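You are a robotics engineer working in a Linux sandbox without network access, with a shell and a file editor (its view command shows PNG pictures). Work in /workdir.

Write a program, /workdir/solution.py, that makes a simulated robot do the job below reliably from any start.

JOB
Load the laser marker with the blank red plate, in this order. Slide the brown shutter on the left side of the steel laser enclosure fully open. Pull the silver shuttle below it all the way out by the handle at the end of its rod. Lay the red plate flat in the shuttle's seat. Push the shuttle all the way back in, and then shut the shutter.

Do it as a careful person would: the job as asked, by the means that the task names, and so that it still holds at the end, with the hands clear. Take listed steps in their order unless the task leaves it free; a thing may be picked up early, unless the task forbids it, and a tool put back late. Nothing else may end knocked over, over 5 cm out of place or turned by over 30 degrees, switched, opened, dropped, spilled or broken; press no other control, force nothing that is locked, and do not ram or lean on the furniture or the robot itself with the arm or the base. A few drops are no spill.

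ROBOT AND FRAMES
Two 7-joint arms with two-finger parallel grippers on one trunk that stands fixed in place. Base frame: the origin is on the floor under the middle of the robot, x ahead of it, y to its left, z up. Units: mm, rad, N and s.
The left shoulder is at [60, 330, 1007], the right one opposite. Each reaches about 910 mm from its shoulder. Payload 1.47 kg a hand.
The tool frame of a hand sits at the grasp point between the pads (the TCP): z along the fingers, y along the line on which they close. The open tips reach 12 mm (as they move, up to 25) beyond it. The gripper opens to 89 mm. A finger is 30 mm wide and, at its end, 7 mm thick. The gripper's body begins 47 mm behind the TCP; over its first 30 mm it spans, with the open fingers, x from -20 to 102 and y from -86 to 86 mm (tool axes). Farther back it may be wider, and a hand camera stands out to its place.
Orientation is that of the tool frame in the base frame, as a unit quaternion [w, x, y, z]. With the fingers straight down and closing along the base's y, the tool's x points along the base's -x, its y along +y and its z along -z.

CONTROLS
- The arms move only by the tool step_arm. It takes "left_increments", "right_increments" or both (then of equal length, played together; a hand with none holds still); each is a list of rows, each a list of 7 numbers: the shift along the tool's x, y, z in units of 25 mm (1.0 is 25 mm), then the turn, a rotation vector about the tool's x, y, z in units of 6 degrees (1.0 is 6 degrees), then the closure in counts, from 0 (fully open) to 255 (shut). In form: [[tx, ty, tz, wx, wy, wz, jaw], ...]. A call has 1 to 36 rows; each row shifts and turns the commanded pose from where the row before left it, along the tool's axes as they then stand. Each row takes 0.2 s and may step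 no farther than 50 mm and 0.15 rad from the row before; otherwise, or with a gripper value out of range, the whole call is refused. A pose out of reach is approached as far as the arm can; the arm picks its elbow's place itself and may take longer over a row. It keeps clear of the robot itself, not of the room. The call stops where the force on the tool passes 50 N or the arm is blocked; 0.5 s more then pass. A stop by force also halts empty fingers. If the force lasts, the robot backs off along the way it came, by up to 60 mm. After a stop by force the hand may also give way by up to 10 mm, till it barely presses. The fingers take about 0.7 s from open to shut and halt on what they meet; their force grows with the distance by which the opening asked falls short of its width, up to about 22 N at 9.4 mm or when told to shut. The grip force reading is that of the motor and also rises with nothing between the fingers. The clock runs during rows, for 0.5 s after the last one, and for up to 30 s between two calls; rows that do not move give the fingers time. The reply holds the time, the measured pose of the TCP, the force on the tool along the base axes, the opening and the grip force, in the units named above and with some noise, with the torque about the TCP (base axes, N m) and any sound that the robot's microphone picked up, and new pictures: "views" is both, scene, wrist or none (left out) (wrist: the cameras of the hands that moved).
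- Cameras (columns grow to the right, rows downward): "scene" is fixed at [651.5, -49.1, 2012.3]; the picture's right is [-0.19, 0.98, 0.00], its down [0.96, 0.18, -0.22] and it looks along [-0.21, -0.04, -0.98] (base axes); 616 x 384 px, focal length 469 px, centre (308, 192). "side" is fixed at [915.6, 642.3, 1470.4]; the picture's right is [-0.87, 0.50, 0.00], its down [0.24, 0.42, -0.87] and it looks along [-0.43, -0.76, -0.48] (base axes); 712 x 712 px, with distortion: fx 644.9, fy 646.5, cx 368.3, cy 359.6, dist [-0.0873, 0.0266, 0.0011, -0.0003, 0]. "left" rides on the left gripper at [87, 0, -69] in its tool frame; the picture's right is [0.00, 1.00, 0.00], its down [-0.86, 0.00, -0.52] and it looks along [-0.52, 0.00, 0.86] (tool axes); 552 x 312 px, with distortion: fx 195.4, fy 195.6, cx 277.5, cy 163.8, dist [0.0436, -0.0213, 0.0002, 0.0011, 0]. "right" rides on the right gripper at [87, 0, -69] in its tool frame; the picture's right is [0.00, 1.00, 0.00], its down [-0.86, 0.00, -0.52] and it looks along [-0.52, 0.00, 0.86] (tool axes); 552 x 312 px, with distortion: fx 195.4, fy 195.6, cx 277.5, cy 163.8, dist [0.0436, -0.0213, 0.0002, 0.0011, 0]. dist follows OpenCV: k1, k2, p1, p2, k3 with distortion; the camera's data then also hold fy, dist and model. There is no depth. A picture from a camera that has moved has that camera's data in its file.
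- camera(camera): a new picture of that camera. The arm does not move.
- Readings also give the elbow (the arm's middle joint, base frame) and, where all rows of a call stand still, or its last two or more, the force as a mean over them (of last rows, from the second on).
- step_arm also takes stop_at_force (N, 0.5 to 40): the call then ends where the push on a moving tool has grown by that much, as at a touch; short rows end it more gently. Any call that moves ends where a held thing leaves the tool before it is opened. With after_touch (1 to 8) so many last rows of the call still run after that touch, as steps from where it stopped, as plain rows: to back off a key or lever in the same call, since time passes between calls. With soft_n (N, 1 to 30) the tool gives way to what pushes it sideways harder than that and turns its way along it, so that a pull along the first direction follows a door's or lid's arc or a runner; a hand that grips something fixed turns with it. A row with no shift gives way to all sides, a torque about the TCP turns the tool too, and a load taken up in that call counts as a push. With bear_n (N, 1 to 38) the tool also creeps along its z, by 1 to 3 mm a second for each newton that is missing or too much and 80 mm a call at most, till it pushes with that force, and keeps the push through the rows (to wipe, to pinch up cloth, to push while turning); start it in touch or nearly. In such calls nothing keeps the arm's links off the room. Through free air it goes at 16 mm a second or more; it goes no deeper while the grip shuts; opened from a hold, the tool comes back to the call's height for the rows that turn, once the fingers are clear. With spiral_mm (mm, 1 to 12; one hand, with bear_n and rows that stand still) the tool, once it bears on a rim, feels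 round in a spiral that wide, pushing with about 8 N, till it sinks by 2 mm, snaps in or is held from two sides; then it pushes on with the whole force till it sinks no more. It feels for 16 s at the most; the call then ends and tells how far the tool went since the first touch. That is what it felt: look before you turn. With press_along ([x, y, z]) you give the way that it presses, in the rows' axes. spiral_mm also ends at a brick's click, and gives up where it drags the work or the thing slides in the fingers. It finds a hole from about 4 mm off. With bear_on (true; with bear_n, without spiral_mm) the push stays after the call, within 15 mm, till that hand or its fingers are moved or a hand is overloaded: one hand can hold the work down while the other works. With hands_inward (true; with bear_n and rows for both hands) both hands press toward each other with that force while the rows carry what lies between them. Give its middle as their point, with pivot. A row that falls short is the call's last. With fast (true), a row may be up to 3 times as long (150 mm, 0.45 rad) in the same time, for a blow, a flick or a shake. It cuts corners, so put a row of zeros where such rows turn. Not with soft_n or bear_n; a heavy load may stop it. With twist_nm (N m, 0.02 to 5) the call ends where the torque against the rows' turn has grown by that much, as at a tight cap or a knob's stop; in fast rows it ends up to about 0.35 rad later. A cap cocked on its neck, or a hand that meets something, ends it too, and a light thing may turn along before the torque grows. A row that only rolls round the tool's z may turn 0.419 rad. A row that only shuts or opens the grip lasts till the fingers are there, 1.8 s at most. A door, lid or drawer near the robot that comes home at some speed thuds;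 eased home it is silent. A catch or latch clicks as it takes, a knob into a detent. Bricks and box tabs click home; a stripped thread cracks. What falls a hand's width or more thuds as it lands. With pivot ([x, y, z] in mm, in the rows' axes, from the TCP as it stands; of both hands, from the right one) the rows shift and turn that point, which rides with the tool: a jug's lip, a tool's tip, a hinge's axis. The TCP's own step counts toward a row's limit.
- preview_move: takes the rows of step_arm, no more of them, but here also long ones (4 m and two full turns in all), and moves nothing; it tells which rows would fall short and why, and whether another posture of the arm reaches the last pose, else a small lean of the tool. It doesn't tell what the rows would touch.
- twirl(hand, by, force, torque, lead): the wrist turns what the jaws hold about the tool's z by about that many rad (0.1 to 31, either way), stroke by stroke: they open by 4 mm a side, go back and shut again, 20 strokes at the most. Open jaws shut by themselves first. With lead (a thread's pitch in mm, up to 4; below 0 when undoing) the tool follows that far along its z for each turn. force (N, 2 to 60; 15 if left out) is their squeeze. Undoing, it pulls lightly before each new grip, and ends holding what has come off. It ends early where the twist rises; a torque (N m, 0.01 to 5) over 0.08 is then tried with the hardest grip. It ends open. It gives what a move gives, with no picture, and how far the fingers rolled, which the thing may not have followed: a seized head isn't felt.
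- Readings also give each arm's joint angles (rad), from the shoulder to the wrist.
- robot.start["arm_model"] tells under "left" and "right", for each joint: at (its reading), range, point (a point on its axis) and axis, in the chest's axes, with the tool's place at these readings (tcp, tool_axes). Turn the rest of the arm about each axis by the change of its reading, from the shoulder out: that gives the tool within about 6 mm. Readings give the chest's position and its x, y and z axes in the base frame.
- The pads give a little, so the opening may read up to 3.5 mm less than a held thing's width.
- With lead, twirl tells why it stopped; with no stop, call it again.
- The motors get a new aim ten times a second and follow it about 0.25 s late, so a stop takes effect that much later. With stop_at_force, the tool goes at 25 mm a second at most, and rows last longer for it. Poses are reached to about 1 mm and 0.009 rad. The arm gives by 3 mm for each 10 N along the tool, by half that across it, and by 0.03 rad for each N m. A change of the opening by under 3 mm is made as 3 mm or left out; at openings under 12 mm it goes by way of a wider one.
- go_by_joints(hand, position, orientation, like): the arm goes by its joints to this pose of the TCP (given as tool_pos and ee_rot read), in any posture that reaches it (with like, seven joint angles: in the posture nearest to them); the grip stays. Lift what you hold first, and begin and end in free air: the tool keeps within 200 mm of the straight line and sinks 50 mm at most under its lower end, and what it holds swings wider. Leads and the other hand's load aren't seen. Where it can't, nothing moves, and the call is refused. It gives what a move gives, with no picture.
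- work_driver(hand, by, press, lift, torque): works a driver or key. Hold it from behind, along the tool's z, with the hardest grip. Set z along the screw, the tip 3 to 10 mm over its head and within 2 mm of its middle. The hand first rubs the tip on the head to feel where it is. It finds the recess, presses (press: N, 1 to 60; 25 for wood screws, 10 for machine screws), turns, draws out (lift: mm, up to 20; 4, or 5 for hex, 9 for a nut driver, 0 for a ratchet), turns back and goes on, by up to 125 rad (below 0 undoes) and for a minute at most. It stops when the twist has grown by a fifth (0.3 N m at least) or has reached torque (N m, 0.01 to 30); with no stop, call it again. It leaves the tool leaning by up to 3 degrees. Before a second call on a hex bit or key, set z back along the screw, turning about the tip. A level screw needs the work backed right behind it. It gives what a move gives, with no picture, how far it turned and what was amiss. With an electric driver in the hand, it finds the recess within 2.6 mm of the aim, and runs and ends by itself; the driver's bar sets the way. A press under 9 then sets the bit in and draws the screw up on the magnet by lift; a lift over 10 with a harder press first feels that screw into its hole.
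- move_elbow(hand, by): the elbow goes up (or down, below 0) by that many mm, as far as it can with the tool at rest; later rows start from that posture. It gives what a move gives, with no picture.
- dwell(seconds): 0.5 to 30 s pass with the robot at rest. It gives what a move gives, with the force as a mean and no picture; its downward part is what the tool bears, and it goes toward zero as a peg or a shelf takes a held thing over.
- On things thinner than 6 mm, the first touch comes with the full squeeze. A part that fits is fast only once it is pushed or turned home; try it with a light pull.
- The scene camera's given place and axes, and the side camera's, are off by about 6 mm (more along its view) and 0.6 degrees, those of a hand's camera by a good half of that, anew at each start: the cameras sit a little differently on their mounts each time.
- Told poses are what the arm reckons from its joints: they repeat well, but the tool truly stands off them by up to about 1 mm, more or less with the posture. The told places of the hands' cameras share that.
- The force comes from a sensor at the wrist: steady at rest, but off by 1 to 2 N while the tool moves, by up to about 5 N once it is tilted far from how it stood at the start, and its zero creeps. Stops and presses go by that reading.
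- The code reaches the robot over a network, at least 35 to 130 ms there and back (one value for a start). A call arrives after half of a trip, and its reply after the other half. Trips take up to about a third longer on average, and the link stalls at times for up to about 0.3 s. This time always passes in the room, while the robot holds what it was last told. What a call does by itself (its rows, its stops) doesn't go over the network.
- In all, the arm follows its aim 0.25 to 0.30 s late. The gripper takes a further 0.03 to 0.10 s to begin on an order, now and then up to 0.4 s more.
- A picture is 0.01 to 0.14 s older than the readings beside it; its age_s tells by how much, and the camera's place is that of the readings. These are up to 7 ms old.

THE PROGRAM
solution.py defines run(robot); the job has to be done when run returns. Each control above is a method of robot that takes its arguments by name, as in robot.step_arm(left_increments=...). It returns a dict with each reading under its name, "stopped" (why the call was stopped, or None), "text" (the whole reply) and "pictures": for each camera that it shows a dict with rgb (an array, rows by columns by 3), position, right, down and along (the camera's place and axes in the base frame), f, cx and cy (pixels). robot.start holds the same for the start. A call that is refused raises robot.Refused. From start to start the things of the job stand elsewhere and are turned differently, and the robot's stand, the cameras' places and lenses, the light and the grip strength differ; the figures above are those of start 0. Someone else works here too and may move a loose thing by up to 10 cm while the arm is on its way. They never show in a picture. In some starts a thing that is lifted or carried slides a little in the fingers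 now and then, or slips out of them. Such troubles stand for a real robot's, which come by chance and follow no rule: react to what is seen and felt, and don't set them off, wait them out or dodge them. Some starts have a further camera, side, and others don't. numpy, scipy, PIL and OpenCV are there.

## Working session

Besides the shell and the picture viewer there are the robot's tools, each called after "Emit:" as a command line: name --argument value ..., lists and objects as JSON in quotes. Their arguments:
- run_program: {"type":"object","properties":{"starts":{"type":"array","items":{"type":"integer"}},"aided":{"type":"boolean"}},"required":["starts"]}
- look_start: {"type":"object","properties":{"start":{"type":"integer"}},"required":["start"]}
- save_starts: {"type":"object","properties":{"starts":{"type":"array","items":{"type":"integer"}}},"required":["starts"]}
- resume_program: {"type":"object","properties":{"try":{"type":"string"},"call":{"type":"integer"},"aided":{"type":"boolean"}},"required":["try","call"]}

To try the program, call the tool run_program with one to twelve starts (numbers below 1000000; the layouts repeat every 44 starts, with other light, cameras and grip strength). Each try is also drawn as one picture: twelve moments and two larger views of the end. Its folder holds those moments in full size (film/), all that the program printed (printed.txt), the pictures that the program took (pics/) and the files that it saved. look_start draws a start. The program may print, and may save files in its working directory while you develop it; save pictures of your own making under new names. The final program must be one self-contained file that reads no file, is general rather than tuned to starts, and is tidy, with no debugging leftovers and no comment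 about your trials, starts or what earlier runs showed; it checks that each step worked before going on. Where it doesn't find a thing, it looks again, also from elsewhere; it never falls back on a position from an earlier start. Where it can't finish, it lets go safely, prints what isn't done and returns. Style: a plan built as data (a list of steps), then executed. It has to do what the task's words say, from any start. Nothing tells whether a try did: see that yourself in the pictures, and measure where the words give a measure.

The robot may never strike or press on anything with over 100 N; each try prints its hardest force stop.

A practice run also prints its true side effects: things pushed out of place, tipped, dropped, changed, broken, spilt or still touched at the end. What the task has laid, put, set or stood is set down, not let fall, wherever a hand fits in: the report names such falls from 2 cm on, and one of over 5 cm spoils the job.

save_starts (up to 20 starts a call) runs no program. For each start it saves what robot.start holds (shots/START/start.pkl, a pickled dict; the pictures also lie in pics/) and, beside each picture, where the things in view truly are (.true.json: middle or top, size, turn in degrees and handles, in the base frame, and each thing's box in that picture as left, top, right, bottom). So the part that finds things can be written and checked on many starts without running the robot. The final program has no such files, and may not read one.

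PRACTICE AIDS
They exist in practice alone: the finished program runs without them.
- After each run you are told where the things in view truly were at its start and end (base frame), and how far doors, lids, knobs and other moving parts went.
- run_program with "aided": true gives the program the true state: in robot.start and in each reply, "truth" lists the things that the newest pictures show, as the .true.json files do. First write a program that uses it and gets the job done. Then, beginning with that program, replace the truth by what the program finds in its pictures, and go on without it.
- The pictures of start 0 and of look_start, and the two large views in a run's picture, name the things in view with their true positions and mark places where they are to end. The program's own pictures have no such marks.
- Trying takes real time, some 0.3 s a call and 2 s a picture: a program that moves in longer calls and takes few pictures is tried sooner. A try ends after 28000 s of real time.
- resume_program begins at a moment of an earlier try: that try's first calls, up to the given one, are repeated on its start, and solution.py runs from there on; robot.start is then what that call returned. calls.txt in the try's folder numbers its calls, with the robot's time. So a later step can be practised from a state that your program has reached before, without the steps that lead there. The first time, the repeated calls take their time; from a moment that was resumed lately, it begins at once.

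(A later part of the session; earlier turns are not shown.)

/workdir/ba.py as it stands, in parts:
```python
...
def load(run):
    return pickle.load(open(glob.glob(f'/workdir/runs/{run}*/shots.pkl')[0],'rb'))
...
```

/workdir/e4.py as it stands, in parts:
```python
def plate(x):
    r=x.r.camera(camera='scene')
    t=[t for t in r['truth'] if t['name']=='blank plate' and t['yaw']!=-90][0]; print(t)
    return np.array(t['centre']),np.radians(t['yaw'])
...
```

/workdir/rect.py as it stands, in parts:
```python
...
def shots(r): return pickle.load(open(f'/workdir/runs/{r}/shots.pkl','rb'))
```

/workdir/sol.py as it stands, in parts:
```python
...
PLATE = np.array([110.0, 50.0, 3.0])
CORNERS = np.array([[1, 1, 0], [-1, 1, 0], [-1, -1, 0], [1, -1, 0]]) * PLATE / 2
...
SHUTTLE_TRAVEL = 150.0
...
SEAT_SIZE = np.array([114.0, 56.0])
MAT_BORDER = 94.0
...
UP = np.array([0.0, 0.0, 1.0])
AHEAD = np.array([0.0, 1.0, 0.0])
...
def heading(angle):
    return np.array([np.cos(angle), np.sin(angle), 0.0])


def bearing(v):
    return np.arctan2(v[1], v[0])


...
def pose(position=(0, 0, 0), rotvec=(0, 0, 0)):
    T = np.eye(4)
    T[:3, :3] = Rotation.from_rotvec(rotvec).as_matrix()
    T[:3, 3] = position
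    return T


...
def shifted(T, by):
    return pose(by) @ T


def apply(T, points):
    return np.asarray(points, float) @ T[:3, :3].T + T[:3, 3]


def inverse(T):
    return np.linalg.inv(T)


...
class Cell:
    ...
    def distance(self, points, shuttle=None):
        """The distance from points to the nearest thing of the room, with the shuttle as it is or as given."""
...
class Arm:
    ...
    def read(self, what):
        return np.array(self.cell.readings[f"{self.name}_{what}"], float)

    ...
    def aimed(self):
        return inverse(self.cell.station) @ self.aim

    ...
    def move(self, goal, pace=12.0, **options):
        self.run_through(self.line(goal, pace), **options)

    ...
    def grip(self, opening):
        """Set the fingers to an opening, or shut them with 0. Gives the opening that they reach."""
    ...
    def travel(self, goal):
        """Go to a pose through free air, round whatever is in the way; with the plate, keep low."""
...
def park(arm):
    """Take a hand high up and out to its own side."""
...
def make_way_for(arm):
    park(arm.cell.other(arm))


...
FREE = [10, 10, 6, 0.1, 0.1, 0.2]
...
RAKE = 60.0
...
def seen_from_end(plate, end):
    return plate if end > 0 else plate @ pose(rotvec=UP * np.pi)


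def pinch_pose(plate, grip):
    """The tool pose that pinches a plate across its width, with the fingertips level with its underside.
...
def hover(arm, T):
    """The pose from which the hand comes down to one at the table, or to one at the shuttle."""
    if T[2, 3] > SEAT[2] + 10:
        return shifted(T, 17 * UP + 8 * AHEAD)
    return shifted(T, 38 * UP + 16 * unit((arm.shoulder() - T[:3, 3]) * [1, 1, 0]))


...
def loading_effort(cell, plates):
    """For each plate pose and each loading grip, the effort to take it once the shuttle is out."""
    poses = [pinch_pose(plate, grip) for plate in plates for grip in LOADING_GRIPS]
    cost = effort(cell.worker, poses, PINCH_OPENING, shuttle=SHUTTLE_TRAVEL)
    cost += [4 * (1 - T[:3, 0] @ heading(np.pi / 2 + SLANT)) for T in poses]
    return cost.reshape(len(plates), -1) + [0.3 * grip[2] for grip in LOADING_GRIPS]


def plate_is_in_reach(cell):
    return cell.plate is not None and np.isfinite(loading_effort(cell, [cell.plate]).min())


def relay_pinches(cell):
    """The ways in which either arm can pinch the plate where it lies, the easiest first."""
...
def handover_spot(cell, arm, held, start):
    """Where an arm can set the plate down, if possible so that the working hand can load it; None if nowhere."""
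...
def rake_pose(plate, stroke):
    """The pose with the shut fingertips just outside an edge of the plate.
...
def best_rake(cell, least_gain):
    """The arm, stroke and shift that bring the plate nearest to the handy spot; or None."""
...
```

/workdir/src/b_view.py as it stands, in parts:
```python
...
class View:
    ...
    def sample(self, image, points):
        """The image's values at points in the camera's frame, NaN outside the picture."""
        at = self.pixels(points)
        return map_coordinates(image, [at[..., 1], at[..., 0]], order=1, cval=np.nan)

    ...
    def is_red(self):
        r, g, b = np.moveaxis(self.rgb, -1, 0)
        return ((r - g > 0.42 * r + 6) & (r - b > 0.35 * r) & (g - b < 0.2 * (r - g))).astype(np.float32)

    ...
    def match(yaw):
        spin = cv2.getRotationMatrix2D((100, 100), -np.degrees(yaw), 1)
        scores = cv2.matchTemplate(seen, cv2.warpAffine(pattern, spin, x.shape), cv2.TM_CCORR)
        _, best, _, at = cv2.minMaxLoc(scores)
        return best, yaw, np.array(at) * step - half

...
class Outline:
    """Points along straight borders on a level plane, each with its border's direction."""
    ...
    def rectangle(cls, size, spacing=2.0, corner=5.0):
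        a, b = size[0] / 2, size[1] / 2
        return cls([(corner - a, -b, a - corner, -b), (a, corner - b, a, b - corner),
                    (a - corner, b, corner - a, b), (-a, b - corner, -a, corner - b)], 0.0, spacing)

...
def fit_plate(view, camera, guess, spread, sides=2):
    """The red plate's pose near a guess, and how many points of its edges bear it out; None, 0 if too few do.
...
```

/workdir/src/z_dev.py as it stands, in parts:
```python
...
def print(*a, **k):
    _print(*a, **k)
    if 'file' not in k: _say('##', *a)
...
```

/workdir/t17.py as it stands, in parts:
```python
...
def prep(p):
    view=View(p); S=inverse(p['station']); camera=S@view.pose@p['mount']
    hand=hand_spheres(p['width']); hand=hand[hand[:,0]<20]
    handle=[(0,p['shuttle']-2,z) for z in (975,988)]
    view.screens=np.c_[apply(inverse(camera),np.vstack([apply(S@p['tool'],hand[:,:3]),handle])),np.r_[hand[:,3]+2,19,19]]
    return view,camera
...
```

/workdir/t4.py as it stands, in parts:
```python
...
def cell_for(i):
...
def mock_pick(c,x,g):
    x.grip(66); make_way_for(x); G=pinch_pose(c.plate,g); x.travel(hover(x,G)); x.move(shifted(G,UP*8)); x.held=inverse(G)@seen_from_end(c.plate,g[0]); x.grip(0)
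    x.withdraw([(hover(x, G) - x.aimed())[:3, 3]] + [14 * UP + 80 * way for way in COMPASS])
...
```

Emit:
run_program --starts '[2216,2206,2208,2211,2214,2217,2218,2219,2220,2222,2224,2227]'

```text
start 2216: the program ran to its end; ended at 281 s after 146 calls; force stops 0; side effects: none; picture: runs/030_start2216/film.png
truly, at the start (base frame, mm): laser shutter middle [664.0, -281.0, 999.0], slid to -0.0 (shut 0.0, open 100.0); marking shuttle middle [661.0, -334.0, 948.0], slid to 0.0 (shut 0.0, open 150.0); blank plate middle [856.0, 33.0, 901.0], turned -97.0 degrees
truly, at the end (base frame, mm): laser shutter middle [664.0, -281.0, 999.0], slid to -0.0 (shut 0.0, open 100.0); marking shuttle middle [661.0, -334.0, 948.0], slid to -0.0 (shut 0.0, open 150.0); blank plate middle [661.0, -369.0, 955.0], turned -90.0 degrees
truly, parts that move: laser shutter slides from 0 (shut) to 100 (open) mm: -0 at the start, -0 to 100 on the way, -0 at the end; marking shuttle slides from 0 (shut) to 150 (open) mm: 0 at the start, 0 to 150 on the way, -0 at the end
find the laser marker
have the red plate within reach
slide the shutter fully open
pull the shuttle all the way out
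lay the red plate flat in the seat
push the shuttle all the way in
shut the shutter
take the hands clear
The laser marker is loaded.

start 2206: the program ran to its end; ended at 319 s after 174 calls; force stops 0; side effects: none; picture: runs/030_start2206/film.png
truly, at the start (base frame, mm): laser shutter middle [714.0, -331.0, 999.0], slid to -0.0 (shut 0.0, open 100.0); marking shuttle middle [711.0, -384.0, 948.0], slid to 0.0 (shut 0.0, open 150.0); blank plate middle [892.0, 73.0, 901.0], turned -92.0 degrees
truly, at the end (base frame, mm): laser shutter middle [714.0, -331.0, 999.0], slid to -0.0 (shut 0.0, open 100.0); marking shuttle middle [711.0, -384.0, 948.0], slid to -0.0 (shut 0.0, open 150.0); blank plate middle [711.0, -419.0, 955.0], turned -89.0 degrees
truly, parts that move: laser shutter slides from 0 (shut) to 100 (open) mm: -0 at the start, -0 to 100 on the way, -0 at the end; marking shuttle slides from 0 (shut) to 150 (open) mm: 0 at the start, 0 to 150 on the way, -0 at the end
find the laser marker
have the red plate within reach
slide the shutter fully open
pull the shuttle all the way out
lay the red plate flat in the seat
  the plate left the fingers
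push the shuttle all the way in
shut the shutter
take the hands clear
The laser marker is loaded.

start 2208: the program ran to its end; ended at 236 s after 122 calls; force stops 0; side effects: none; picture: runs/030_start2208/film.png
truly, at the start (base frame, mm): laser shutter middle [664.0, -331.0, 999.0], slid to -0.0 (shut 0.0, open 100.0); marking shuttle middle [661.0, -384.0, 948.0], slid to 0.0 (shut 0.0, open 150.0); blank plate middle [673.0, 182.0, 901.0], turned -179.0 degrees; blank plate middle [571.0, 190.0, 901.0], turned -90.0 degrees
truly, at the end (base frame, mm): laser shutter middle [664.0, -331.0, 999.0], slid to -0.0 (shut 0.0, open 100.0); marking shuttle middle [661.0, -384.0, 948.0], slid to -0.0 (shut 0.0, open 150.0); blank plate middle [661.0, -420.0, 955.0], turned 90.0 degrees
truly, parts that move: laser shutter slides from 0 (shut) to 100 (open) mm: -0 at the start, -0 to 100 on the way, -0 at the end; marking shuttle slides from 0 (shut) to 150 (open) mm: 0 at the start, 0 to 150 on the way, -0 at the end
find the laser marker
have the red plate within reach
  the plate lies 60 mm from where it was expected
slide the shutter fully open
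pull the shuttle all the way out
lay the red plate flat in the seat
push the shuttle all the way in
shut the shutter
take the hands clear
The laser marker is loaded.

start 2211: the program ran to its end; ended at 248 s after 128 calls; force stops 0; side effects: none; picture: runs/030_start2211/film.png
truly, at the start (base frame, mm): laser shutter middle [614.0, -331.0, 999.0], slid to -0.0 (shut 0.0, open 100.0); marking shuttle middle [611.0, -384.0, 948.0], slid to 0.0 (shut 0.0, open 150.0); blank plate middle [801.0, 20.0, 901.0], turned -78.0 degrees; blank plate middle [666.0, 190.0, 901.0], turned -90.0 degrees; electric screwdriver middle [875.0, -19.0, 1102.0], turned -90.0 degrees
truly, at the end (base frame, mm): laser shutter middle [614.0, -331.0, 999.0], slid to -0.0 (shut 0.0, open 100.0); marking shuttle middle [611.0, -384.0, 948.0], slid to 0.0 (shut 0.0, open 150.0); blank plate middle [612.0, -419.0, 955.0], turned -90.0 degrees; shuttle seat top [611.0, -420.0, 954.0], turned -90.0 degrees
truly, parts that move: laser shutter slides from 0 (shut) to 100 (open) mm: -0 at the start, -0 to 100 on the way, -0 at the end; marking shuttle slides from 0 (shut) to 150 (open) mm: 0 at the start, 0 to 150 on the way, 0 at the end
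find the laser marker
have the red plate within reach
slide the shutter fully open
pull the shuttle all the way out
lay the red plate flat in the seat
push the shuttle all the way in
shut the shutter
take the hands clear
The laser marker is loaded.

start 2214: the program ran to its end; ended at 283 s after 161 calls; force stops 0; side effects: none; picture: runs/030_start2214/film.png
truly, at the start (base frame, mm): laser shutter middle [564.0, -481.0, 999.0], slid to -0.0 (shut 0.0, open 100.0); marking shuttle middle [561.0, -534.0, 948.0], slid to 0.0 (shut 0.0, open 150.0); blank plate middle [726.0, -36.0, 901.0], turned -154.0 degrees; blank plate middle [560.0, 103.0, 901.0], turned -90.0 degrees
truly, at the end (base frame, mm): laser shutter middle [564.0, -481.0, 999.0], slid to -0.0 (shut 0.0, open 100.0); marking shuttle middle [561.0, -534.0, 948.0], slid to -0.0 (shut 0.0, open 150.0); blank plate middle [561.0, -571.0, 955.0], turned 91.0 degrees
truly, parts that move: laser shutter slides from 0 (shut) to 100 (open) mm: -0 at the start, -0 to 100 on the way, -0 at the end; marking shuttle slides from 0 (shut) to 150 (open) mm: 0 at the start, 0 to 150 on the way, -0 at the end
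find the laser marker
have the red plate within reach
  the plate lies 82 mm from where it was expected
slide the shutter fully open
pull the shuttle all the way out
lay the red plate flat in the seat
  the plate left the fingers
  the plate sits too awkwardly in the fingers
push the shuttle all the way in
shut the shutter
take the hands clear
The laser marker is loaded.

start 2217: the program ran to its end; ended at 251 s after 126 calls; force stops 0; side effects: none; picture: runs/030_start2217/film.png
truly, at the start (base frame, mm): laser shutter middle [664.0, -331.0, 999.0], slid to -0.0 (shut 0.0, open 100.0); marking shuttle middle [661.0, -384.0, 948.0], slid to 0.0 (shut 0.0, open 150.0); blank plate middle [739.0, 234.0, 901.0], turned 49.0 degrees
truly, at the end (base frame, mm): laser shutter middle [664.0, -331.0, 999.0], slid to -0.0 (shut 0.0, open 100.0); marking shuttle middle [661.0, -384.0, 948.0], slid to -0.0 (shut 0.0, open 150.0); blank plate middle [661.0, -420.0, 955.0], turned 90.0 degrees
truly, parts that move: laser shutter slides from 0 (shut) to 100 (open) mm: -0 at the start, -0 to 100 on the way, -0 at the end; marking shuttle slides from 0 (shut) to 150 (open) mm: 0 at the start, 0 to 150 on the way, -0 at the end
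find the laser marker
have the red plate within reach
slide the shutter fully open
pull the shuttle all the way out
lay the red plate flat in the seat
push the shuttle all the way in
shut the shutter
take the hands clear
The laser marker is loaded.

start 2218: the program ran to its end; ended at 220 s after 114 calls; force stops 0; side effects: none; picture: runs/030_start2218/film.png
truly, at the start (base frame, mm): laser shutter middle [714.0, -431.0, 999.0], slid to -0.0 (shut 0.0, open 100.0); marking shuttle middle [711.0, -484.0, 948.0], slid to 0.0 (shut 0.0, open 150.0); blank plate middle [876.0, -96.0, 901.0], turned -30.0 degrees; blank plate middle [710.0, -31.0, 901.0], turned -90.0 degrees
truly, at the end (base frame, mm): laser shutter middle [714.0, -431.0, 999.0], slid to -0.0 (shut 0.0, open 100.0); marking shuttle middle [711.0, -484.0, 948.0], slid to -0.0 (shut 0.0, open 150.0); blank plate middle [711.0, -520.0, 955.0], turned -90.0 degrees
truly, parts that move: laser shutter slides from 0 (shut) to 100 (open) mm: -0 at the start, -0 to 100 on the way, -0 at the end; marking shuttle slides from 0 (shut) to 150 (open) mm: 0 at the start, 0 to 150 on the way, -0 at the end
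find the laser marker
have the red plate within reach
slide the shutter fully open
pull the shuttle all the way out
lay the red plate flat in the seat
push the shuttle all the way in
shut the shutter
take the hands clear
The laser marker is loaded.

start 2219: the program ran to its end; ended at 175 s after 88 calls; force stops 0; side effects: none; picture: runs/030_start2219/film.png
truly, at the start (base frame, mm): laser shutter middle [664.0, -381.0, 999.0], slid to -0.0 (shut 0.0, open 100.0); marking shuttle middle [661.0, -434.0, 948.0], slid to 0.0 (shut 0.0, open 150.0); blank plate middle [592.0, -3.0, 901.0], turned -58.0 degrees
truly, at the end (base frame, mm): laser shutter middle [664.0, -381.0, 999.0], slid to -0.0 (shut 0.0, open 100.0); marking shuttle middle [661.0, -434.0, 948.0], slid to 0.0 (shut 0.0, open 150.0); blank plate middle [661.0, -470.0, 955.0], turned -90.0 degrees
truly, parts that move: laser shutter slides from 0 (shut) to 100 (open) mm: -0 at the start, -0 to 99.6 on the way, -0 at the end; marking shuttle slides from 0 (shut) to 150 (open) mm: 0 at the start, 0 to 150 on the way, 0 at the end
find the laser marker
have the red plate within reach
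slide the shutter fully open
pull the shuttle all the way out
lay the red plate flat in the seat
push the shuttle all the way in
shut the shutter
take the hands clear
The laser marker is loaded.

start 2220: the program ran to its end; ended at 194 s after 98 calls; force stops 0; side effects: none; picture: runs/030_start2220/film.png
truly, at the start (base frame, mm): laser shutter middle [664.0, -381.0, 999.0], slid to -0.0 (shut 0.0, open 100.0); marking shuttle middle [661.0, -434.0, 948.0], slid to 0.0 (shut 0.0, open 150.0); blank plate middle [578.0, 29.0, 901.0], turned 12.0 degrees
truly, at the end (base frame, mm): laser shutter middle [664.0, -381.0, 999.0], slid to -0.0 (shut 0.0, open 100.0); marking shuttle middle [661.0, -434.0, 948.0], slid to -0.0 (shut 0.0, open 150.0); blank plate middle [661.0, -469.0, 955.0], turned 90.0 degrees
truly, parts that move: laser shutter slides from 0 (shut) to 100 (open) mm: -0 at the start, -0 to 100 on the way, -0 at the end; marking shuttle slides from 0 (shut) to 150 (open) mm: 0 at the start, 0 to 150 on the way, -0 at the end
find the laser marker
have the red plate within reach
slide the shutter fully open
pull the shuttle all the way out
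lay the red plate flat in the seat
  the plate left the fingers
push the shuttle all the way in
shut the shutter
take the hands clear
The laser marker is loaded.

start 2222: the program ran to its end; ended at 243 s after 122 calls; force stops 0; side effects: none; picture: runs/030_start2222/film.png
truly, at the start (base frame, mm): laser shutter middle [614.0, -331.0, 999.0], slid to -0.0 (shut 0.0, open 100.0); marking shuttle middle [611.0, -384.0, 948.0], slid to 0.0 (shut 0.0, open 150.0); blank plate middle [697.0, 246.0, 901.0], turned -105.0 degrees
truly, at the end (base frame, mm): laser shutter middle [614.0, -331.0, 999.0], slid to -0.0 (shut 0.0, open 100.0); marking shuttle middle [611.0, -384.0, 948.0], slid to -0.0 (shut 0.0, open 150.0); blank plate middle [612.0, -420.0, 955.0], turned -90.0 degrees
truly, parts that move: laser shutter slides from 0 (shut) to 100 (open) mm: -0 at the start, -0 to 100 on the way, -0 at the end; marking shuttle slides from 0 (shut) to 150 (open) mm: 0 at the start, 0 to 150 on the way, -0 at the end
find the laser marker
have the red plate within reach
slide the shutter fully open
pull the shuttle all the way out
lay the red plate flat in the seat
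push the shuttle all the way in
shut the shutter
take the hands clear
The laser marker is loaded.

start 2224: the program ran to its end; ended at 184 s after 90 calls; force stops 0; side effects: none; picture: runs/030_start2224/film.png
truly, at the start (base frame, mm): laser shutter middle [564.0, -381.0, 999.0], slid to -0.0 (shut 0.0, open 100.0); marking shuttle middle [561.0, -434.0, 948.0], slid to 0.0 (shut 0.0, open 150.0); blank plate middle [657.0, 34.0, 901.0], turned -20.0 degrees; blank plate middle [560.0, 87.0, 901.0], turned -90.0 degrees; electric screwdriver middle [825.0, -69.0, 1102.0], turned -90.0 degrees
truly, at the end (base frame, mm): laser shutter middle [564.0, -381.0, 999.0], slid to -0.0 (shut 0.0, open 100.0); marking shuttle middle [561.0, -434.0, 948.0], slid to 0.0 (shut 0.0, open 150.0); blank plate middle [561.0, -470.0, 955.0], turned -90.0 degrees
truly, parts that move: laser shutter slides from 0 (shut) to 100 (open) mm: -0 at the start, -0 to 100 on the way, -0 at the end; marking shuttle slides from 0 (shut) to 150 (open) mm: 0 at the start, 0 to 150 on the way, 0 at the end
find the laser marker
have the red plate within reach
slide the shutter fully open
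pull the shuttle all the way out
lay the red plate flat in the seat
push the shuttle all the way in
shut the shutter
take the hands clear
The laser marker is loaded.

start 2227: the program ran to its end; ended at 213 s after 97 calls; force stops 0; side effects: none; picture: runs/030_start2227/film.png
truly, at the start (base frame, mm): laser shutter middle [201.0, -810.0, 999.0], slid to -0.0 (shut 0.0, open 100.0); marking shuttle middle [161.0, -845.0, 948.0], slid to 0.0 (shut 0.0, open 150.0); blank plate middle [488.0, -751.0, 901.0], turned -36.0 degrees
truly, at the end (base frame, mm): laser shutter middle [201.0, -810.0, 999.0], slid to -0.0 (shut 0.0, open 100.0); marking shuttle middle [161.0, -845.0, 948.0], slid to -0.0 (shut 0.0, open 150.0); blank plate middle [137.0, -870.0, 955.0], turned -134.0 degrees
truly, parts that move: laser shutter slides from 0 (shut) to 100 (open) mm: -0 at the start, -0 to 99.6 on the way, -0 at the end; marking shuttle slides from 0 (shut) to 150 (open) mm: 0 at the start, 0 to 150 on the way, -0 at the end
find the laser marker
have the red plate within reach
slide the shutter fully open
pull the shuttle all the way out
lay the red plate flat in the seat
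  the plate left the fingers
push the shuttle all the way in
shut the shutter
take the hands clear
The laser marker is loaded.
```

Emit:
run_program --starts '[4406,4450,4494,4416,4460,4504,4411,4418,4428,4430,4432,4404]'

```text
start 4406: the program ran to its end; ended at 280 s after 148 calls; force stops 0; side effects: none; picture: runs/031_start4406/film.png
truly, at the start (base frame, mm): laser shutter middle [714.0, -331.0, 999.0], slid to -0.0 (shut 0.0, open 100.0); marking shuttle middle [711.0, -384.0, 948.0], slid to 0.0 (shut 0.0, open 150.0); blank plate middle [892.0, 73.0, 901.0], turned -92.0 degrees
truly, at the end (base frame, mm): laser shutter middle [714.0, -331.0, 999.0], slid to -0.0 (shut 0.0, open 100.0); marking shuttle middle [711.0, -384.0, 948.0], slid to 0.0 (shut 0.0, open 150.0); blank plate middle [711.0, -420.0, 955.0], turned -90.0 degrees
truly, parts that move: laser shutter slides from 0 (shut) to 100 (open) mm: -0 at the start, -0 to 100 on the way, -0 at the end; marking shuttle slides from 0 (shut) to 150 (open) mm: 0 at the start, 0 to 149.9 on the way, 0 at the end
find the laser marker
have the red plate within reach
  the plate lies 14 mm from where it was expected
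slide the shutter fully open
pull the shuttle all the way out
lay the red plate flat in the seat
push the shuttle all the way in
shut the shutter
take the hands clear
The laser marker is loaded.

start 4450: the program ran to its end; ended at 270 s after 146 calls; force stops 0; side effects: none; picture: runs/031_start4450/film.png
truly, at the start (base frame, mm): laser shutter middle [714.0, -331.0, 999.0], slid to -0.0 (shut 0.0, open 100.0); marking shuttle middle [711.0, -384.0, 948.0], slid to 0.0 (shut 0.0, open 150.0); blank plate middle [892.0, 73.0, 901.0], turned -92.0 degrees
truly, at the end (base frame, mm): laser shutter middle [714.0, -331.0, 999.0], slid to -0.0 (shut 0.0, open 100.0); marking shuttle middle [711.0, -384.0, 948.0], slid to 0.0 (shut 0.0, open 150.0); blank plate middle [711.0, -420.0, 955.0], turned -90.0 degrees
truly, parts that move: laser shutter slides from 0 (shut) to 100 (open) mm: -0 at the start, -0 to 100 on the way, -0 at the end; marking shuttle slides from 0 (shut) to 150 (open) mm: 0 at the start, 0 to 150 on the way, 0 at the end
find the laser marker
have the red plate within reach
  the plate lies 5 mm from where it was expected
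slide the shutter fully open
pull the shuttle all the way out
lay the red plate flat in the seat
push the shuttle all the way in
shut the shutter
take the hands clear
The laser marker is loaded.

start 4494: the program ran to its end; ended at 300 s after 167 calls; force stops 0; side effects: none; picture: runs/031_start4494/film.png
truly, at the start (base frame, mm): laser shutter middle [714.0, -331.0, 999.0], slid to -0.0 (shut 0.0, open 100.0); marking shuttle middle [711.0, -384.0, 948.0], slid to 0.0 (shut 0.0, open 150.0); blank plate middle [892.0, 73.0, 901.0], turned -92.0 degrees
truly, at the end (base frame, mm): laser shutter middle [714.0, -331.0, 999.0], slid to -0.0 (shut 0.0, open 100.0); marking shuttle middle [711.0, -384.0, 948.0], slid to 0.0 (shut 0.0, open 150.0); blank plate middle [711.0, -420.0, 955.0], turned -90.0 degrees
truly, parts that move: laser shutter slides from 0 (shut) to 100 (open) mm: -0 at the start, -0 to 100 on the way, -0 at the end; marking shuttle slides from 0 (shut) to 150 (open) mm: 0 at the start, 0 to 150 on the way, 0 at the end
find the laser marker
have the red plate within reach
slide the shutter fully open
pull the shuttle all the way out
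lay the red plate flat in the seat
push the shuttle all the way in
shut the shutter
take the hands clear
The laser marker is loaded.

start 4416: the program ran to its end; ended at 280 s after 148 calls; force stops 0; side effects: none; picture: runs/031_start4416/film.png
truly, at the start (base frame, mm): laser shutter middle [664.0, -281.0, 999.0], slid to -0.0 (shut 0.0, open 100.0); marking shuttle middle [661.0, -334.0, 948.0], slid to 0.0 (shut 0.0, open 150.0); blank plate middle [856.0, 33.0, 901.0], turned -97.0 degrees; blank plate middle [660.0, 179.0, 901.0], turned -90.0 degrees
truly, at the end (base frame, mm): laser shutter middle [664.0, -281.0, 999.0], slid to -0.0 (shut 0.0, open 100.0); marking shuttle middle [661.0, -334.0, 948.0], slid to -0.0 (shut 0.0, open 150.0); blank plate middle [661.0, -370.0, 955.0], turned -90.0 degrees
truly, parts that move: laser shutter slides from 0 (shut) to 100 (open) mm: -0 at the start, -0 to 100 on the way, -0 at the end; marking shuttle slides from 0 (shut) to 150 (open) mm: 0 at the start, 0 to 150 on the way, -0 at the end
find the laser marker
have the red plate within reach
slide the shutter fully open
pull the shuttle all the way out
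lay the red plate flat in the seat
push the shuttle all the way in
shut the shutter
take the hands clear
The laser marker is loaded.

start 4460: the program ran to its end; ended at 284 s after 151 calls; force stops 0; side effects: none; picture: runs/031_start4460/film.png
truly, at the start (base frame, mm): laser shutter middle [664.0, -281.0, 999.0], slid to -0.0 (shut 0.0, open 100.0); marking shuttle middle [661.0, -334.0, 948.0], slid to 0.0 (shut 0.0, open 150.0); blank plate middle [856.0, 33.0, 901.0], turned -97.0 degrees
truly, at the end (base frame, mm): laser shutter middle [664.0, -281.0, 999.0], slid to -0.0 (shut 0.0, open 100.0); marking shuttle middle [661.0, -334.0, 948.0], slid to 0.0 (shut 0.0, open 150.0); blank plate middle [660.0, -370.0, 955.0], turned -90.0 degrees
truly, parts that move: laser shutter slides from 0 (shut) to 100 (open) mm: -0 at the start, -0 to 100 on the way, -0 at the end; marking shuttle slides from 0 (shut) to 150 (open) mm: 0 at the start, 0 to 150 on the way, 0 at the end
find the laser marker
have the red plate within reach
  the plate lies 41 mm from where it was expected
slide the shutter fully open
pull the shuttle all the way out
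lay the red plate flat in the seat
push the shuttle all the way in
shut the shutter
take the hands clear
The laser marker is loaded.

start 4504: the program ran to its end; ended at 278 s after 152 calls; force stops 0; side effects: none; picture: runs/031_start4504/film.png
truly, at the start (base frame, mm): laser shutter middle [664.0, -281.0, 999.0], slid to -0.0 (shut 0.0, open 100.0); marking shuttle middle [661.0, -334.0, 948.0], slid to 0.0 (shut 0.0, open 150.0); blank plate middle [856.0, 33.0, 901.0], turned -97.0 degrees
truly, at the end (base frame, mm): laser shutter middle [664.0, -281.0, 999.0], slid to -0.0 (shut 0.0, open 100.0); marking shuttle middle [661.0, -334.0, 948.0], slid to -0.0 (shut 0.0, open 150.0); blank plate middle [661.0, -371.0, 955.0], turned -90.0 degrees
truly, parts that move: laser shutter slides from 0 (shut) to 100 (open) mm: -0 at the start, -0 to 100 on the way, -0 at the end; marking shuttle slides from 0 (shut) to 150 (open) mm: 0 at the start, 0 to 150 on the way, -0 at the end
find the laser marker
have the red plate within reach
  the plate lies 15 mm from where it was expected
  the plate left the fingers
slide the shutter fully open
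pull the shuttle all the way out
lay the red plate flat in the seat
  the plate left the fingers
push the shuttle all the way in
shut the shutter
take the hands clear
The laser marker is loaded.

start 4411: the program ran to its end; ended at 244 s after 124 calls; force stops 0; side effects: none; picture: runs/031_start4411/film.png
truly, at the start (base frame, mm): laser shutter middle [614.0, -331.0, 999.0], slid to -0.0 (shut 0.0, open 100.0); marking shuttle middle [611.0, -384.0, 948.0], slid to 0.0 (shut 0.0, open 150.0); blank plate middle [801.0, 20.0, 901.0], turned -78.0 degrees
truly, at the end (base frame, mm): laser shutter middle [614.0, -331.0, 999.0], slid to -0.0 (shut 0.0, open 100.0); marking shuttle middle [611.0, -384.0, 948.0], slid to -0.0 (shut 0.0, open 150.0); blank plate middle [611.0, -420.0, 955.0], turned -90.0 degrees
truly, parts that move: laser shutter slides from 0 (shut) to 100 (open) mm: -0 at the start, -0 to 100 on the way, -0 at the end; marking shuttle slides from 0 (shut) to 150 (open) mm: 0 at the start, 0 to 150 on the way, -0 at the end
find the laser marker
have the red plate within reach
slide the shutter fully open
pull the shuttle all the way out
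lay the red plate flat in the seat
push the shuttle all the way in
shut the shutter
take the hands clear
The laser marker is loaded.

start 4418: the program ran to its end; ended at 303 s after 155 calls; force stops 0; side effects: none; picture: runs/031_start4418/film.png
truly, at the start (base frame, mm): laser shutter middle [714.0, -431.0, 999.0], slid to -0.0 (shut 0.0, open 100.0); marking shuttle middle [711.0, -484.0, 948.0], slid to 0.0 (shut 0.0, open 150.0); blank plate middle [876.0, -96.0, 901.0], turned -30.0 degrees; blank plate middle [710.0, -31.0, 901.0], turned -90.0 degrees
truly, at the end (base frame, mm): laser shutter middle [714.0, -431.0, 999.0], slid to -0.0 (shut 0.0, open 100.0); marking shuttle middle [711.0, -484.0, 948.0], slid to -0.0 (shut 0.0, open 150.0); blank plate middle [711.0, -521.0, 955.0], turned -90.0 degrees
truly, parts that move: laser shutter slides from 0 (shut) to 100 (open) mm: -0 at the start, -0 to 100 on the way, -0 at the end; marking shuttle slides from 0 (shut) to 150 (open) mm: 0 at the start, 0 to 150 on the way, -0 at the end
find the laser marker
have the red plate within reach
  the plate lies 112 mm from where it was expected
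slide the shutter fully open
pull the shuttle all the way out
lay the red plate flat in the seat
push the shuttle all the way in
shut the shutter
take the hands clear
The laser marker is loaded.

start 4428: the program ran to its end; ended at 240 s after 131 calls; force stops 0; side effects: none; picture: runs/031_start4428/film.png
truly, at the start (base frame, mm): laser shutter middle [764.0, -381.0, 999.0], slid to -0.0 (shut 0.0, open 100.0); marking shuttle middle [761.0, -434.0, 948.0], slid to 0.0 (shut 0.0, open 150.0); blank plate middle [838.0, -43.0, 901.0], turned 166.0 degrees; blank plate middle [760.0, 61.0, 901.0], turned -90.0 degrees
truly, at the end (base frame, mm): laser shutter middle [764.0, -381.0, 999.0], slid to -0.0 (shut 0.0, open 100.0); marking shuttle middle [761.0, -434.0, 948.0], slid to -0.0 (shut 0.0, open 150.0); blank plate middle [761.0, -471.0, 955.0], turned 91.0 degrees
truly, parts that move: laser shutter slides from 0 (shut) to 100 (open) mm: -0 at the start, -0 to 100 on the way, -0 at the end; marking shuttle slides from 0 (shut) to 150 (open) mm: 0 at the start, 0 to 150 on the way, -0 at the end
find the laser marker
have the red plate within reach
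  the plate left the fingers
slide the shutter fully open
pull the shuttle all the way out
lay the red plate flat in the seat
push the shuttle all the way in
shut the shutter
take the hands clear
The laser marker is loaded.

start 4430: the program ran to its end; ended at 249 s after 129 calls; force stops 0; side effects: none; picture: runs/031_start4430/film.png
truly, at the start (base frame, mm): laser shutter middle [714.0, -331.0, 999.0], slid to -0.0 (shut 0.0, open 100.0); marking shuttle middle [711.0, -384.0, 948.0], slid to 0.0 (shut 0.0, open 150.0); blank plate middle [831.0, -24.0, 901.0], turned -30.0 degrees; blank plate middle [710.0, 78.0, 901.0], turned -90.0 degrees
truly, at the end (base frame, mm): laser shutter middle [714.0, -331.0, 999.0], slid to -0.0 (shut 0.0, open 100.0); marking shuttle middle [711.0, -384.0, 948.0], slid to 0.0 (shut 0.0, open 150.0); blank plate middle [711.0, -421.0, 955.0], turned -89.0 degrees
truly, parts that move: laser shutter slides from 0 (shut) to 100 (open) mm: -0 at the start, -0 to 100 on the way, -0 at the end; marking shuttle slides from 0 (shut) to 150 (open) mm: 0 at the start, 0 to 149.9 on the way, 0 at the end
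find the laser marker
have the red plate within reach
slide the shutter fully open
pull the shuttle all the way out
lay the red plate flat in the seat
push the shuttle all the way in
shut the shutter
take the hands clear
The laser marker is loaded.

start 4432: the program ran to its end; ended at 234 s after 123 calls; force stops 0; side effects: none; picture: runs/031_start4432/film.png
truly, at the start (base frame, mm): laser shutter middle [664.0, -281.0, 999.0], slid to -0.0 (shut 0.0, open 100.0); marking shuttle middle [661.0, -334.0, 948.0], slid to 0.0 (shut 0.0, open 150.0); blank plate middle [867.0, 338.0, 901.0], turned -154.0 degrees
truly, at the end (base frame, mm): laser shutter middle [664.0, -281.0, 999.0], slid to -0.0 (shut 0.0, open 100.0); marking shuttle middle [661.0, -334.0, 948.0], slid to 0.0 (shut 0.0, open 150.0); blank plate middle [661.0, -371.0, 955.0], turned 90.0 degrees
truly, parts that move: laser shutter slides from 0 (shut) to 100 (open) mm: -0 at the start, -0 to 100 on the way, -0 at the end; marking shuttle slides from 0 (shut) to 150 (open) mm: 0 at the start, 0 to 150 on the way, 0 at the end
find the laser marker
have the red plate within reach
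slide the shutter fully open
pull the shuttle all the way out
lay the red plate flat in the seat
push the shuttle all the way in
shut the shutter
take the hands clear
The laser marker is loaded.

start 4404: the program ran to its end; ended at 231 s after 115 calls; force stops 0; side effects: none; picture: runs/031_start4404/film.png
truly, at the start (base frame, mm): laser shutter middle [564.0, -381.0, 999.0], slid to -0.0 (shut 0.0, open 100.0); marking shuttle middle [561.0, -434.0, 948.0], slid to 0.0 (shut 0.0, open 150.0); blank plate middle [759.0, 29.0, 901.0], turned -79.0 degrees; electric screwdriver middle [825.0, -69.0, 1102.0], turned -90.0 degrees; blank plate middle [560.0, 260.0, 901.0], turned -90.0 degrees
truly, at the end (base frame, mm): laser shutter middle [564.0, -381.0, 999.0], slid to -0.0 (shut 0.0, open 100.0); marking shuttle middle [561.0, -434.0, 948.0], slid to 0.0 (shut 0.0, open 150.0); blank plate middle [561.0, -470.0, 955.0], turned -90.0 degrees
truly, parts that move: laser shutter slides from 0 (shut) to 100 (open) mm: -0 at the start, -0 to 100 on the way, -0 at the end; marking shuttle slides from 0 (shut) to 150 (open) mm: 0 at the start, 0 to 150 on the way, 0 at the end
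find the laser marker
have the red plate within reach
  the plate lies 67 mm from where it was expected
slide the shutter fully open
pull the shuttle all the way out
lay the red plate flat in the seat
push the shuttle all the way in
shut the shutter
take the hands clear
The laser marker is loaded.
```

```bash
cd /workdir && python3 - <<'E'
import glob,re,numpy as np
for f in sorted(glob.glob('runs/0[23][0-9]_*/log.txt')):
    if f[5:8] in('021','022','023','024','025','027'): continue
    L=open(f).read().split('\n'); last=None; fit=None
    for l in L:
        m=re.match(r'\s+(pick|rake) .*?\(array\(\[([^\]]*)\]\), array\(\[([^\]]*)\]\)\)',l)
        if m: last=(m[1],np.array(m[2].split(','),float),float(m[3].split(',')[2])); fit=None
        m=re.match(r'\s+fit_plate \(\(array\(\[([^\]]*)\]\), array\(\[([^\]]*)\]\)',l)
        if m: fit=(np.array(m[1].split(','),float),float(m[2].split(',')[2]))
        m=re.search(r'lies (\d+) mm',l)
        if m and int(m[1])>25 and fit and last: print(f[5:-8],last[0],last[1][:2].round(),'->',fit[0][:2].round(),'d',(fit[0]-last[1])[:2].round(),'turn',round((fit[1]-last[2]+90)%180-90))
E
```

```text
026_start80 pick [-98. 211.] -> [-29. 197.] d [ 70. -14.] turn 0
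026_start81 pick [-99. 210.] -> [-150.  170.] d [-51. -40.] turn -22
028_start3 pick [-98. 209.] -> [-46. 147.] d [ 52. -63.] turn -6
028_start34 pick [-77. 205.] -> [-28. 264.] d [49. 59.] turn 1
029_start1021 pick [-100.  211.] -> [-18. 170.] d [ 82. -41.] turn 1
029_start1028 pick [135. 278.] -> [151. 236.] d [ 17. -42.] turn -90
029_start1028 pick [-102.  204.] -> [-151.  216.] d [-49.  12.] turn -1
030_start2208 pick [ 30. 432.] -> [ 31. 372.] d [  1. -60.] turn -3
030_start2214 pick [166. 334.] -> [ 97. 404.] d [-68.  70.] turn -7
031_start4404 pick [209. 322.] -> [224. 387.] d [15. 65.] turn -2
031_start4418 pick [154. 229.] -> [218. 320.] d [64. 91.] turn -3
031_start4460 rake [220. 191.] -> [198. 225.] d [-22.  33.] turn 0
```

```bash
cd /workdir && cat > t22.py <<'E'
from t4 import *
import pickle
def trial(arg):
    i,k=arg
    import sol
    c=cell_for(i); rng=np.random.default_rng(1000*i+k)
    for _ in range(50):
        P=shifted(c.plate@pose(rotvec=UP*rng.normal(0,0.1)),heading(rng.uniform(0,6.283))*rng.uniform(50,100))
        pts=apply(P,Outline.rectangle(PLATE,5,0).points)
        if c.distance(pts+UP*5).min()>5 and pts[:,0].min()>-260: break
    else: return None
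    c.plate=P; P0=P.copy(); out=[]
    try:
        for a in c.arms: park(a)
        for n in range(10):
            if plate_is_in_reach(c): return (i,k,P0,True,out)
            for x,g in relay_pinches(c)[:6]:
                s=seen_from_end(c.plate,g[0]); sp=handover_spot(c,x,inverse(pinch_pose(c.plate,g))@s,s)
                if sp is not None and np.isfinite(loading_effort(c,[sp]).min()):
                    out.append((x.name[0],g))
                    try:
                        x.tried.append(pinch_pose(c.plate,g)); mock_pick(c,x,g); G=sp@inverse(x.held); x.travel(hover(x,G)); x.grip(66); c.plate=sp
                    except Failure as e: out.append(str(e)); x.grip(66)
                    break
            else:
                r=best_rake(c,5) or best_rake(c,-RAKE/2*(c.plate[1,3]>MAT_BORDER))
                if r is None: return (i,k,P0,False,out+['no hand'])
                x,s,sh=r; out.append(('rake',x.name[0],s[:2],round(np.degrees(s[2])),sh[:2].round().tolist()))
                try:
                    G=rake_pose(c.plate,s); x.tried.append(G); x.grip(0); make_way_for(x); x.travel(hover(x,G)); x.move(shifted(G,UP*2)); x.move(shifted(G,sh+2*UP)); x.move(hover(x,x.aimed())); c.plate=shifted(c.plate,sh*0.8)
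                except Failure as e: out.append(str(e))
    except (Failure,ValueError) as e: out.append(str(e))
    return (i,k,P0,False,out)
if __name__=='__main__':
    from multiprocessing import Pool
    N=int(sys.argv[1]); ids=list(map(int,sys.argv[2:])) or range(44)
    with Pool(2) as p: R=[r for r in p.imap(trial,[(i,k) for i in ids for k in range(N)]) if r]
    pickle.dump(R,open('t22.pkl','wb'))
    for i,k,P,ok,out in R:
        if not ok or any(isinstance(o,str) for o in out): print(i,k,P[:2,3].round(),round(np.degrees(bearing(P[:,0]))),ok,str(out)[:170])
    print(len(R),sum(not r[3] for r in R))
E
time OMP_NUM_THREADS=1 timeout 570 python3 t22.py 14 2>&1 | tail -50
```

```text
   IKFAIL 6 [[ 0.23  1.36  0.37  0.58 -0.54  0.22  0.17]] [187.13 252.18 927.48]
   IKFAIL 22 [[ 0.03  1.07  0.42  0.58 -0.71  1.52 -1.61]] [167.76 540.35 934.73]
   IKFAIL 22 [[ 0.04  1.07  0.41  0.58 -0.71  1.52 -1.61]] [167.76 540.35 934.73]
   IKFAIL 22 [[ 0.04  1.07  0.41  0.58 -0.7   1.52 -1.61]] [167.76 540.35 934.73]
   IKFAIL 9 [[ 0.43  1.05 -0.2   0.58  0.17  1.55  1.54]] [ 50.6  217.03 930.99]
   IKFAIL 9 [[ 0.43  1.05 -0.2   0.58  0.17  1.55  1.54]] [ 50.6  217.03 930.99]
   IKFAIL 9 [[ 0.43  1.05 -0.19  0.58  0.17  1.55  1.54]] [ 50.6  217.03 930.99]
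   IKFAIL 22 [[ 0.02  1.05  0.34  0.58 -0.13  1.52 -1.41]] [142.49 442.09 933.24]
   IKFAIL 22 [[ 0.02  1.05  0.34  0.58 -0.13  1.52 -1.41]] [142.49 442.09 933.24]
   IKFAIL 22 [[ 0.02  1.05  0.34  0.58 -0.12  1.52 -1.41]] [142.49 442.09 933.24]
   IKFAIL 40 [[ 0.11  1.15  0.33  0.58  0.39  1.31 -1.43]] [196.11 325.39 935.25]
   IKFAIL 40 [[ 0.11  1.15  0.34  0.58  0.38  1.31 -1.43]] [196.11 325.39 935.25]
   IKFAIL 40 [[ 0.11  1.15  0.34  0.58  0.38  1.31 -1.43]] [196.11 325.39 935.25]
6 5 [218. 256.] -102 False [('rake', 'l', (2, 15), 60, [-12.0, -59.0]), ('rake', 'l', (2, 15), 60, [-6.0, -29.0]), ('rake', 'r', (0, -15), 47, [6.0, 29.0]), ('rake', 'l', (2, 15), 60, [-6.0, -29.0]
6 6 [225. 351.] -87 False [('rake', 'l', (2, 15), 54, [3.0, -60.0]), ('rake', 'l', (2, 15), 60, [3.0, -60.0]), ('rake', 'l', (2, 15), 60, [2.0, -30.0]), 'no hand']
6 8 [228. 380.] -91 False [('rake', 'l', (2, 15), 54, [-1.0, -60.0]), ('rake', 'l', (2, 15), 54, [-1.0, -60.0]), ('rake', 'l', (2, 15), 60, [-1.0, -60.0]), 'no hand']
11 4 [245. 298.] -74 False ['no hand']
16 6 [112. 216.] -105 True [('r', (-1, 40, -18)), "the right arm's elbow or wrist would touch the station", ('r', (-1, 40, -18)), "the right arm's elbow or wrist would touch the station", ('r', (-1
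16 8 [216. 131.] -97 False [('rake', 'r', (1, 0), 60, [-60.0, 8.0]), "the right arm's elbow or wrist would touch the station", ('rake', 'r', (1, 0), 60, [-60.0, 8.0]), "the right arm's elbow or wri
16 9 [202. 141.] -87 True [('rake', 'r', (1, 0), 54, [-60.0, -3.0]), "the right arm's elbow or wrist would touch the station", ('rake', 'r', (1, 0), 54, [-60.0, -3.0]), ('rake', 'r', (1, 0), 40, [
616 5
real	3m22.651s
user	6m39.705s
sys	0m1.024s
```

```bash
cd /workdir && cat > t23.py <<'E'
from t17 import *
M=dict(open=[],shut=[],inside=[],jut=[],sum=[],height=[],rough=[])
def job(f):
    out=[]
    for p in pickle.load(open(f,'rb')):
        t=p['tag']
        if t.startswith('shutter_is_at'):
            view,camera=prep(p)
            def blue(x0,x1):
                points=list(itertools.product(np.linspace(x0,x1,9),[-96],np.linspace(1055,1100,9)))
                return np.nanmedian(view.sample(view.rgb[...,2],apply(inverse(camera),points)))
            out.append(('open' if p['shutter']>50 else 'shut',blue(0,45)/blue(140,172),f))
        if t.startswith('shuttle_is_in'):
            view,camera=prep(p); inside=shifted(p['seat'],-AHEAD*SHUTTLE_TRAVEL)
            out.append(('inside',np.nanmean(view.sample(view.is_red(),apply(inverse(camera)@inside,Outline.rectangle(PLATE/2).points))),f))
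        if 'see_plate_in_seat' in t:
            view,camera=prep(p); P=fit_plate(view,camera,p['seat'],FREE,3)[0]
            if P is None: out.append(('jut',99,f)); continue
            co=apply(inverse(p['seat'])@P,CORNERS); jut,h=(np.abs(co[:,:2])-SEAT_SIZE/2).max(),co[:,2].max()
            out+=[('jut',jut,f),('sum',jut+h,f),('height',h,f)]
    return out
if __name__=='__main__':
    from multiprocessing import Pool
    fs=[f for run in sys.argv[1:] for f in sorted(glob.glob(f'runs/{run}*/shots.pkl'))]
    with Pool(2) as pl: R=[r for o in pl.map(job,fs) for r in o]
    for k in M:
        v=sorted((r[1],r[2][5:-10]) for r in R if r[0]==k)
        if v: print(k,len(v),'median %.2f'%v[len(v)//2][0],'low',[(round(float(a),2),b) for a,b in v[:2]],'high',[(round(float(a),2),b) for a,b in v[-3:]])
E
OMP_NUM_THREADS=1 python3 t23.py 026 028 029 030 031; echo; cat runs/0{26,28,29,30,31}_*/log.txt | grep -E "^[0-9.]+ [lr] (traverse|untwist)" | sed -n 's/.*room \(-\?[0-9]*\)\/.*/\1/p' | sort -n | head -12 | tr '\n' ' '; echo; cat runs/0{26,28,29,30,31}_*/log.txt | grep -o "heard: [a-z ]*" | sort | uniq -c; grep -h "thud" runs/0{26,28,29,30,31}_*/log.txt | awk '{print $3}' | sort | uniq -c
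```

```text
open 56 median 0.48 low [(0.43, '029_start1019'), (0.46, '029_start1024')] high [(0.52, '031_start4504'), (0.52, '030_start2216'), (0.53, '029_start1022')]
shut 56 median 1.06 low [(0.95, '029_start1019'), (1.0, '029_start1024')] high [(1.12, '030_start2216'), (1.13, '030_start2217'), (1.14, '029_start1022')]
inside 56 median 1.00 low [(1.0, '026_start67'), (1.0, '026_start69')] high [(1.0, '031_start4460'), (1.0, '031_start4494'), (1.0, '031_start4504')]
jut 56 median -1.55 low [(-1.94, '030_start2220'), (-1.9, '030_start2222')] high [(-1.07, '031_start4418'), (-1.05, '028_start23'), (-0.9, '026_start75')]
sum 56 median -1.12 low [(-2.01, '028_start21'), (-1.99, '026_start80')] high [(-0.32, '029_start1016'), (-0.31, '029_start1021'), (0.08, '028_start23')]
height 56 median 0.47 low [(-0.45, '026_start80'), (-0.36, '030_start2217')] high [(1.1, '030_start2222'), (1.13, '028_start23'), (1.24, '029_start1016')]

12 12 12 12 13 13 14 14 14 14 14 14 
    114 heard: click
     14 heard: thud
     14 feel<slide_to_stop<slide_shutter
```

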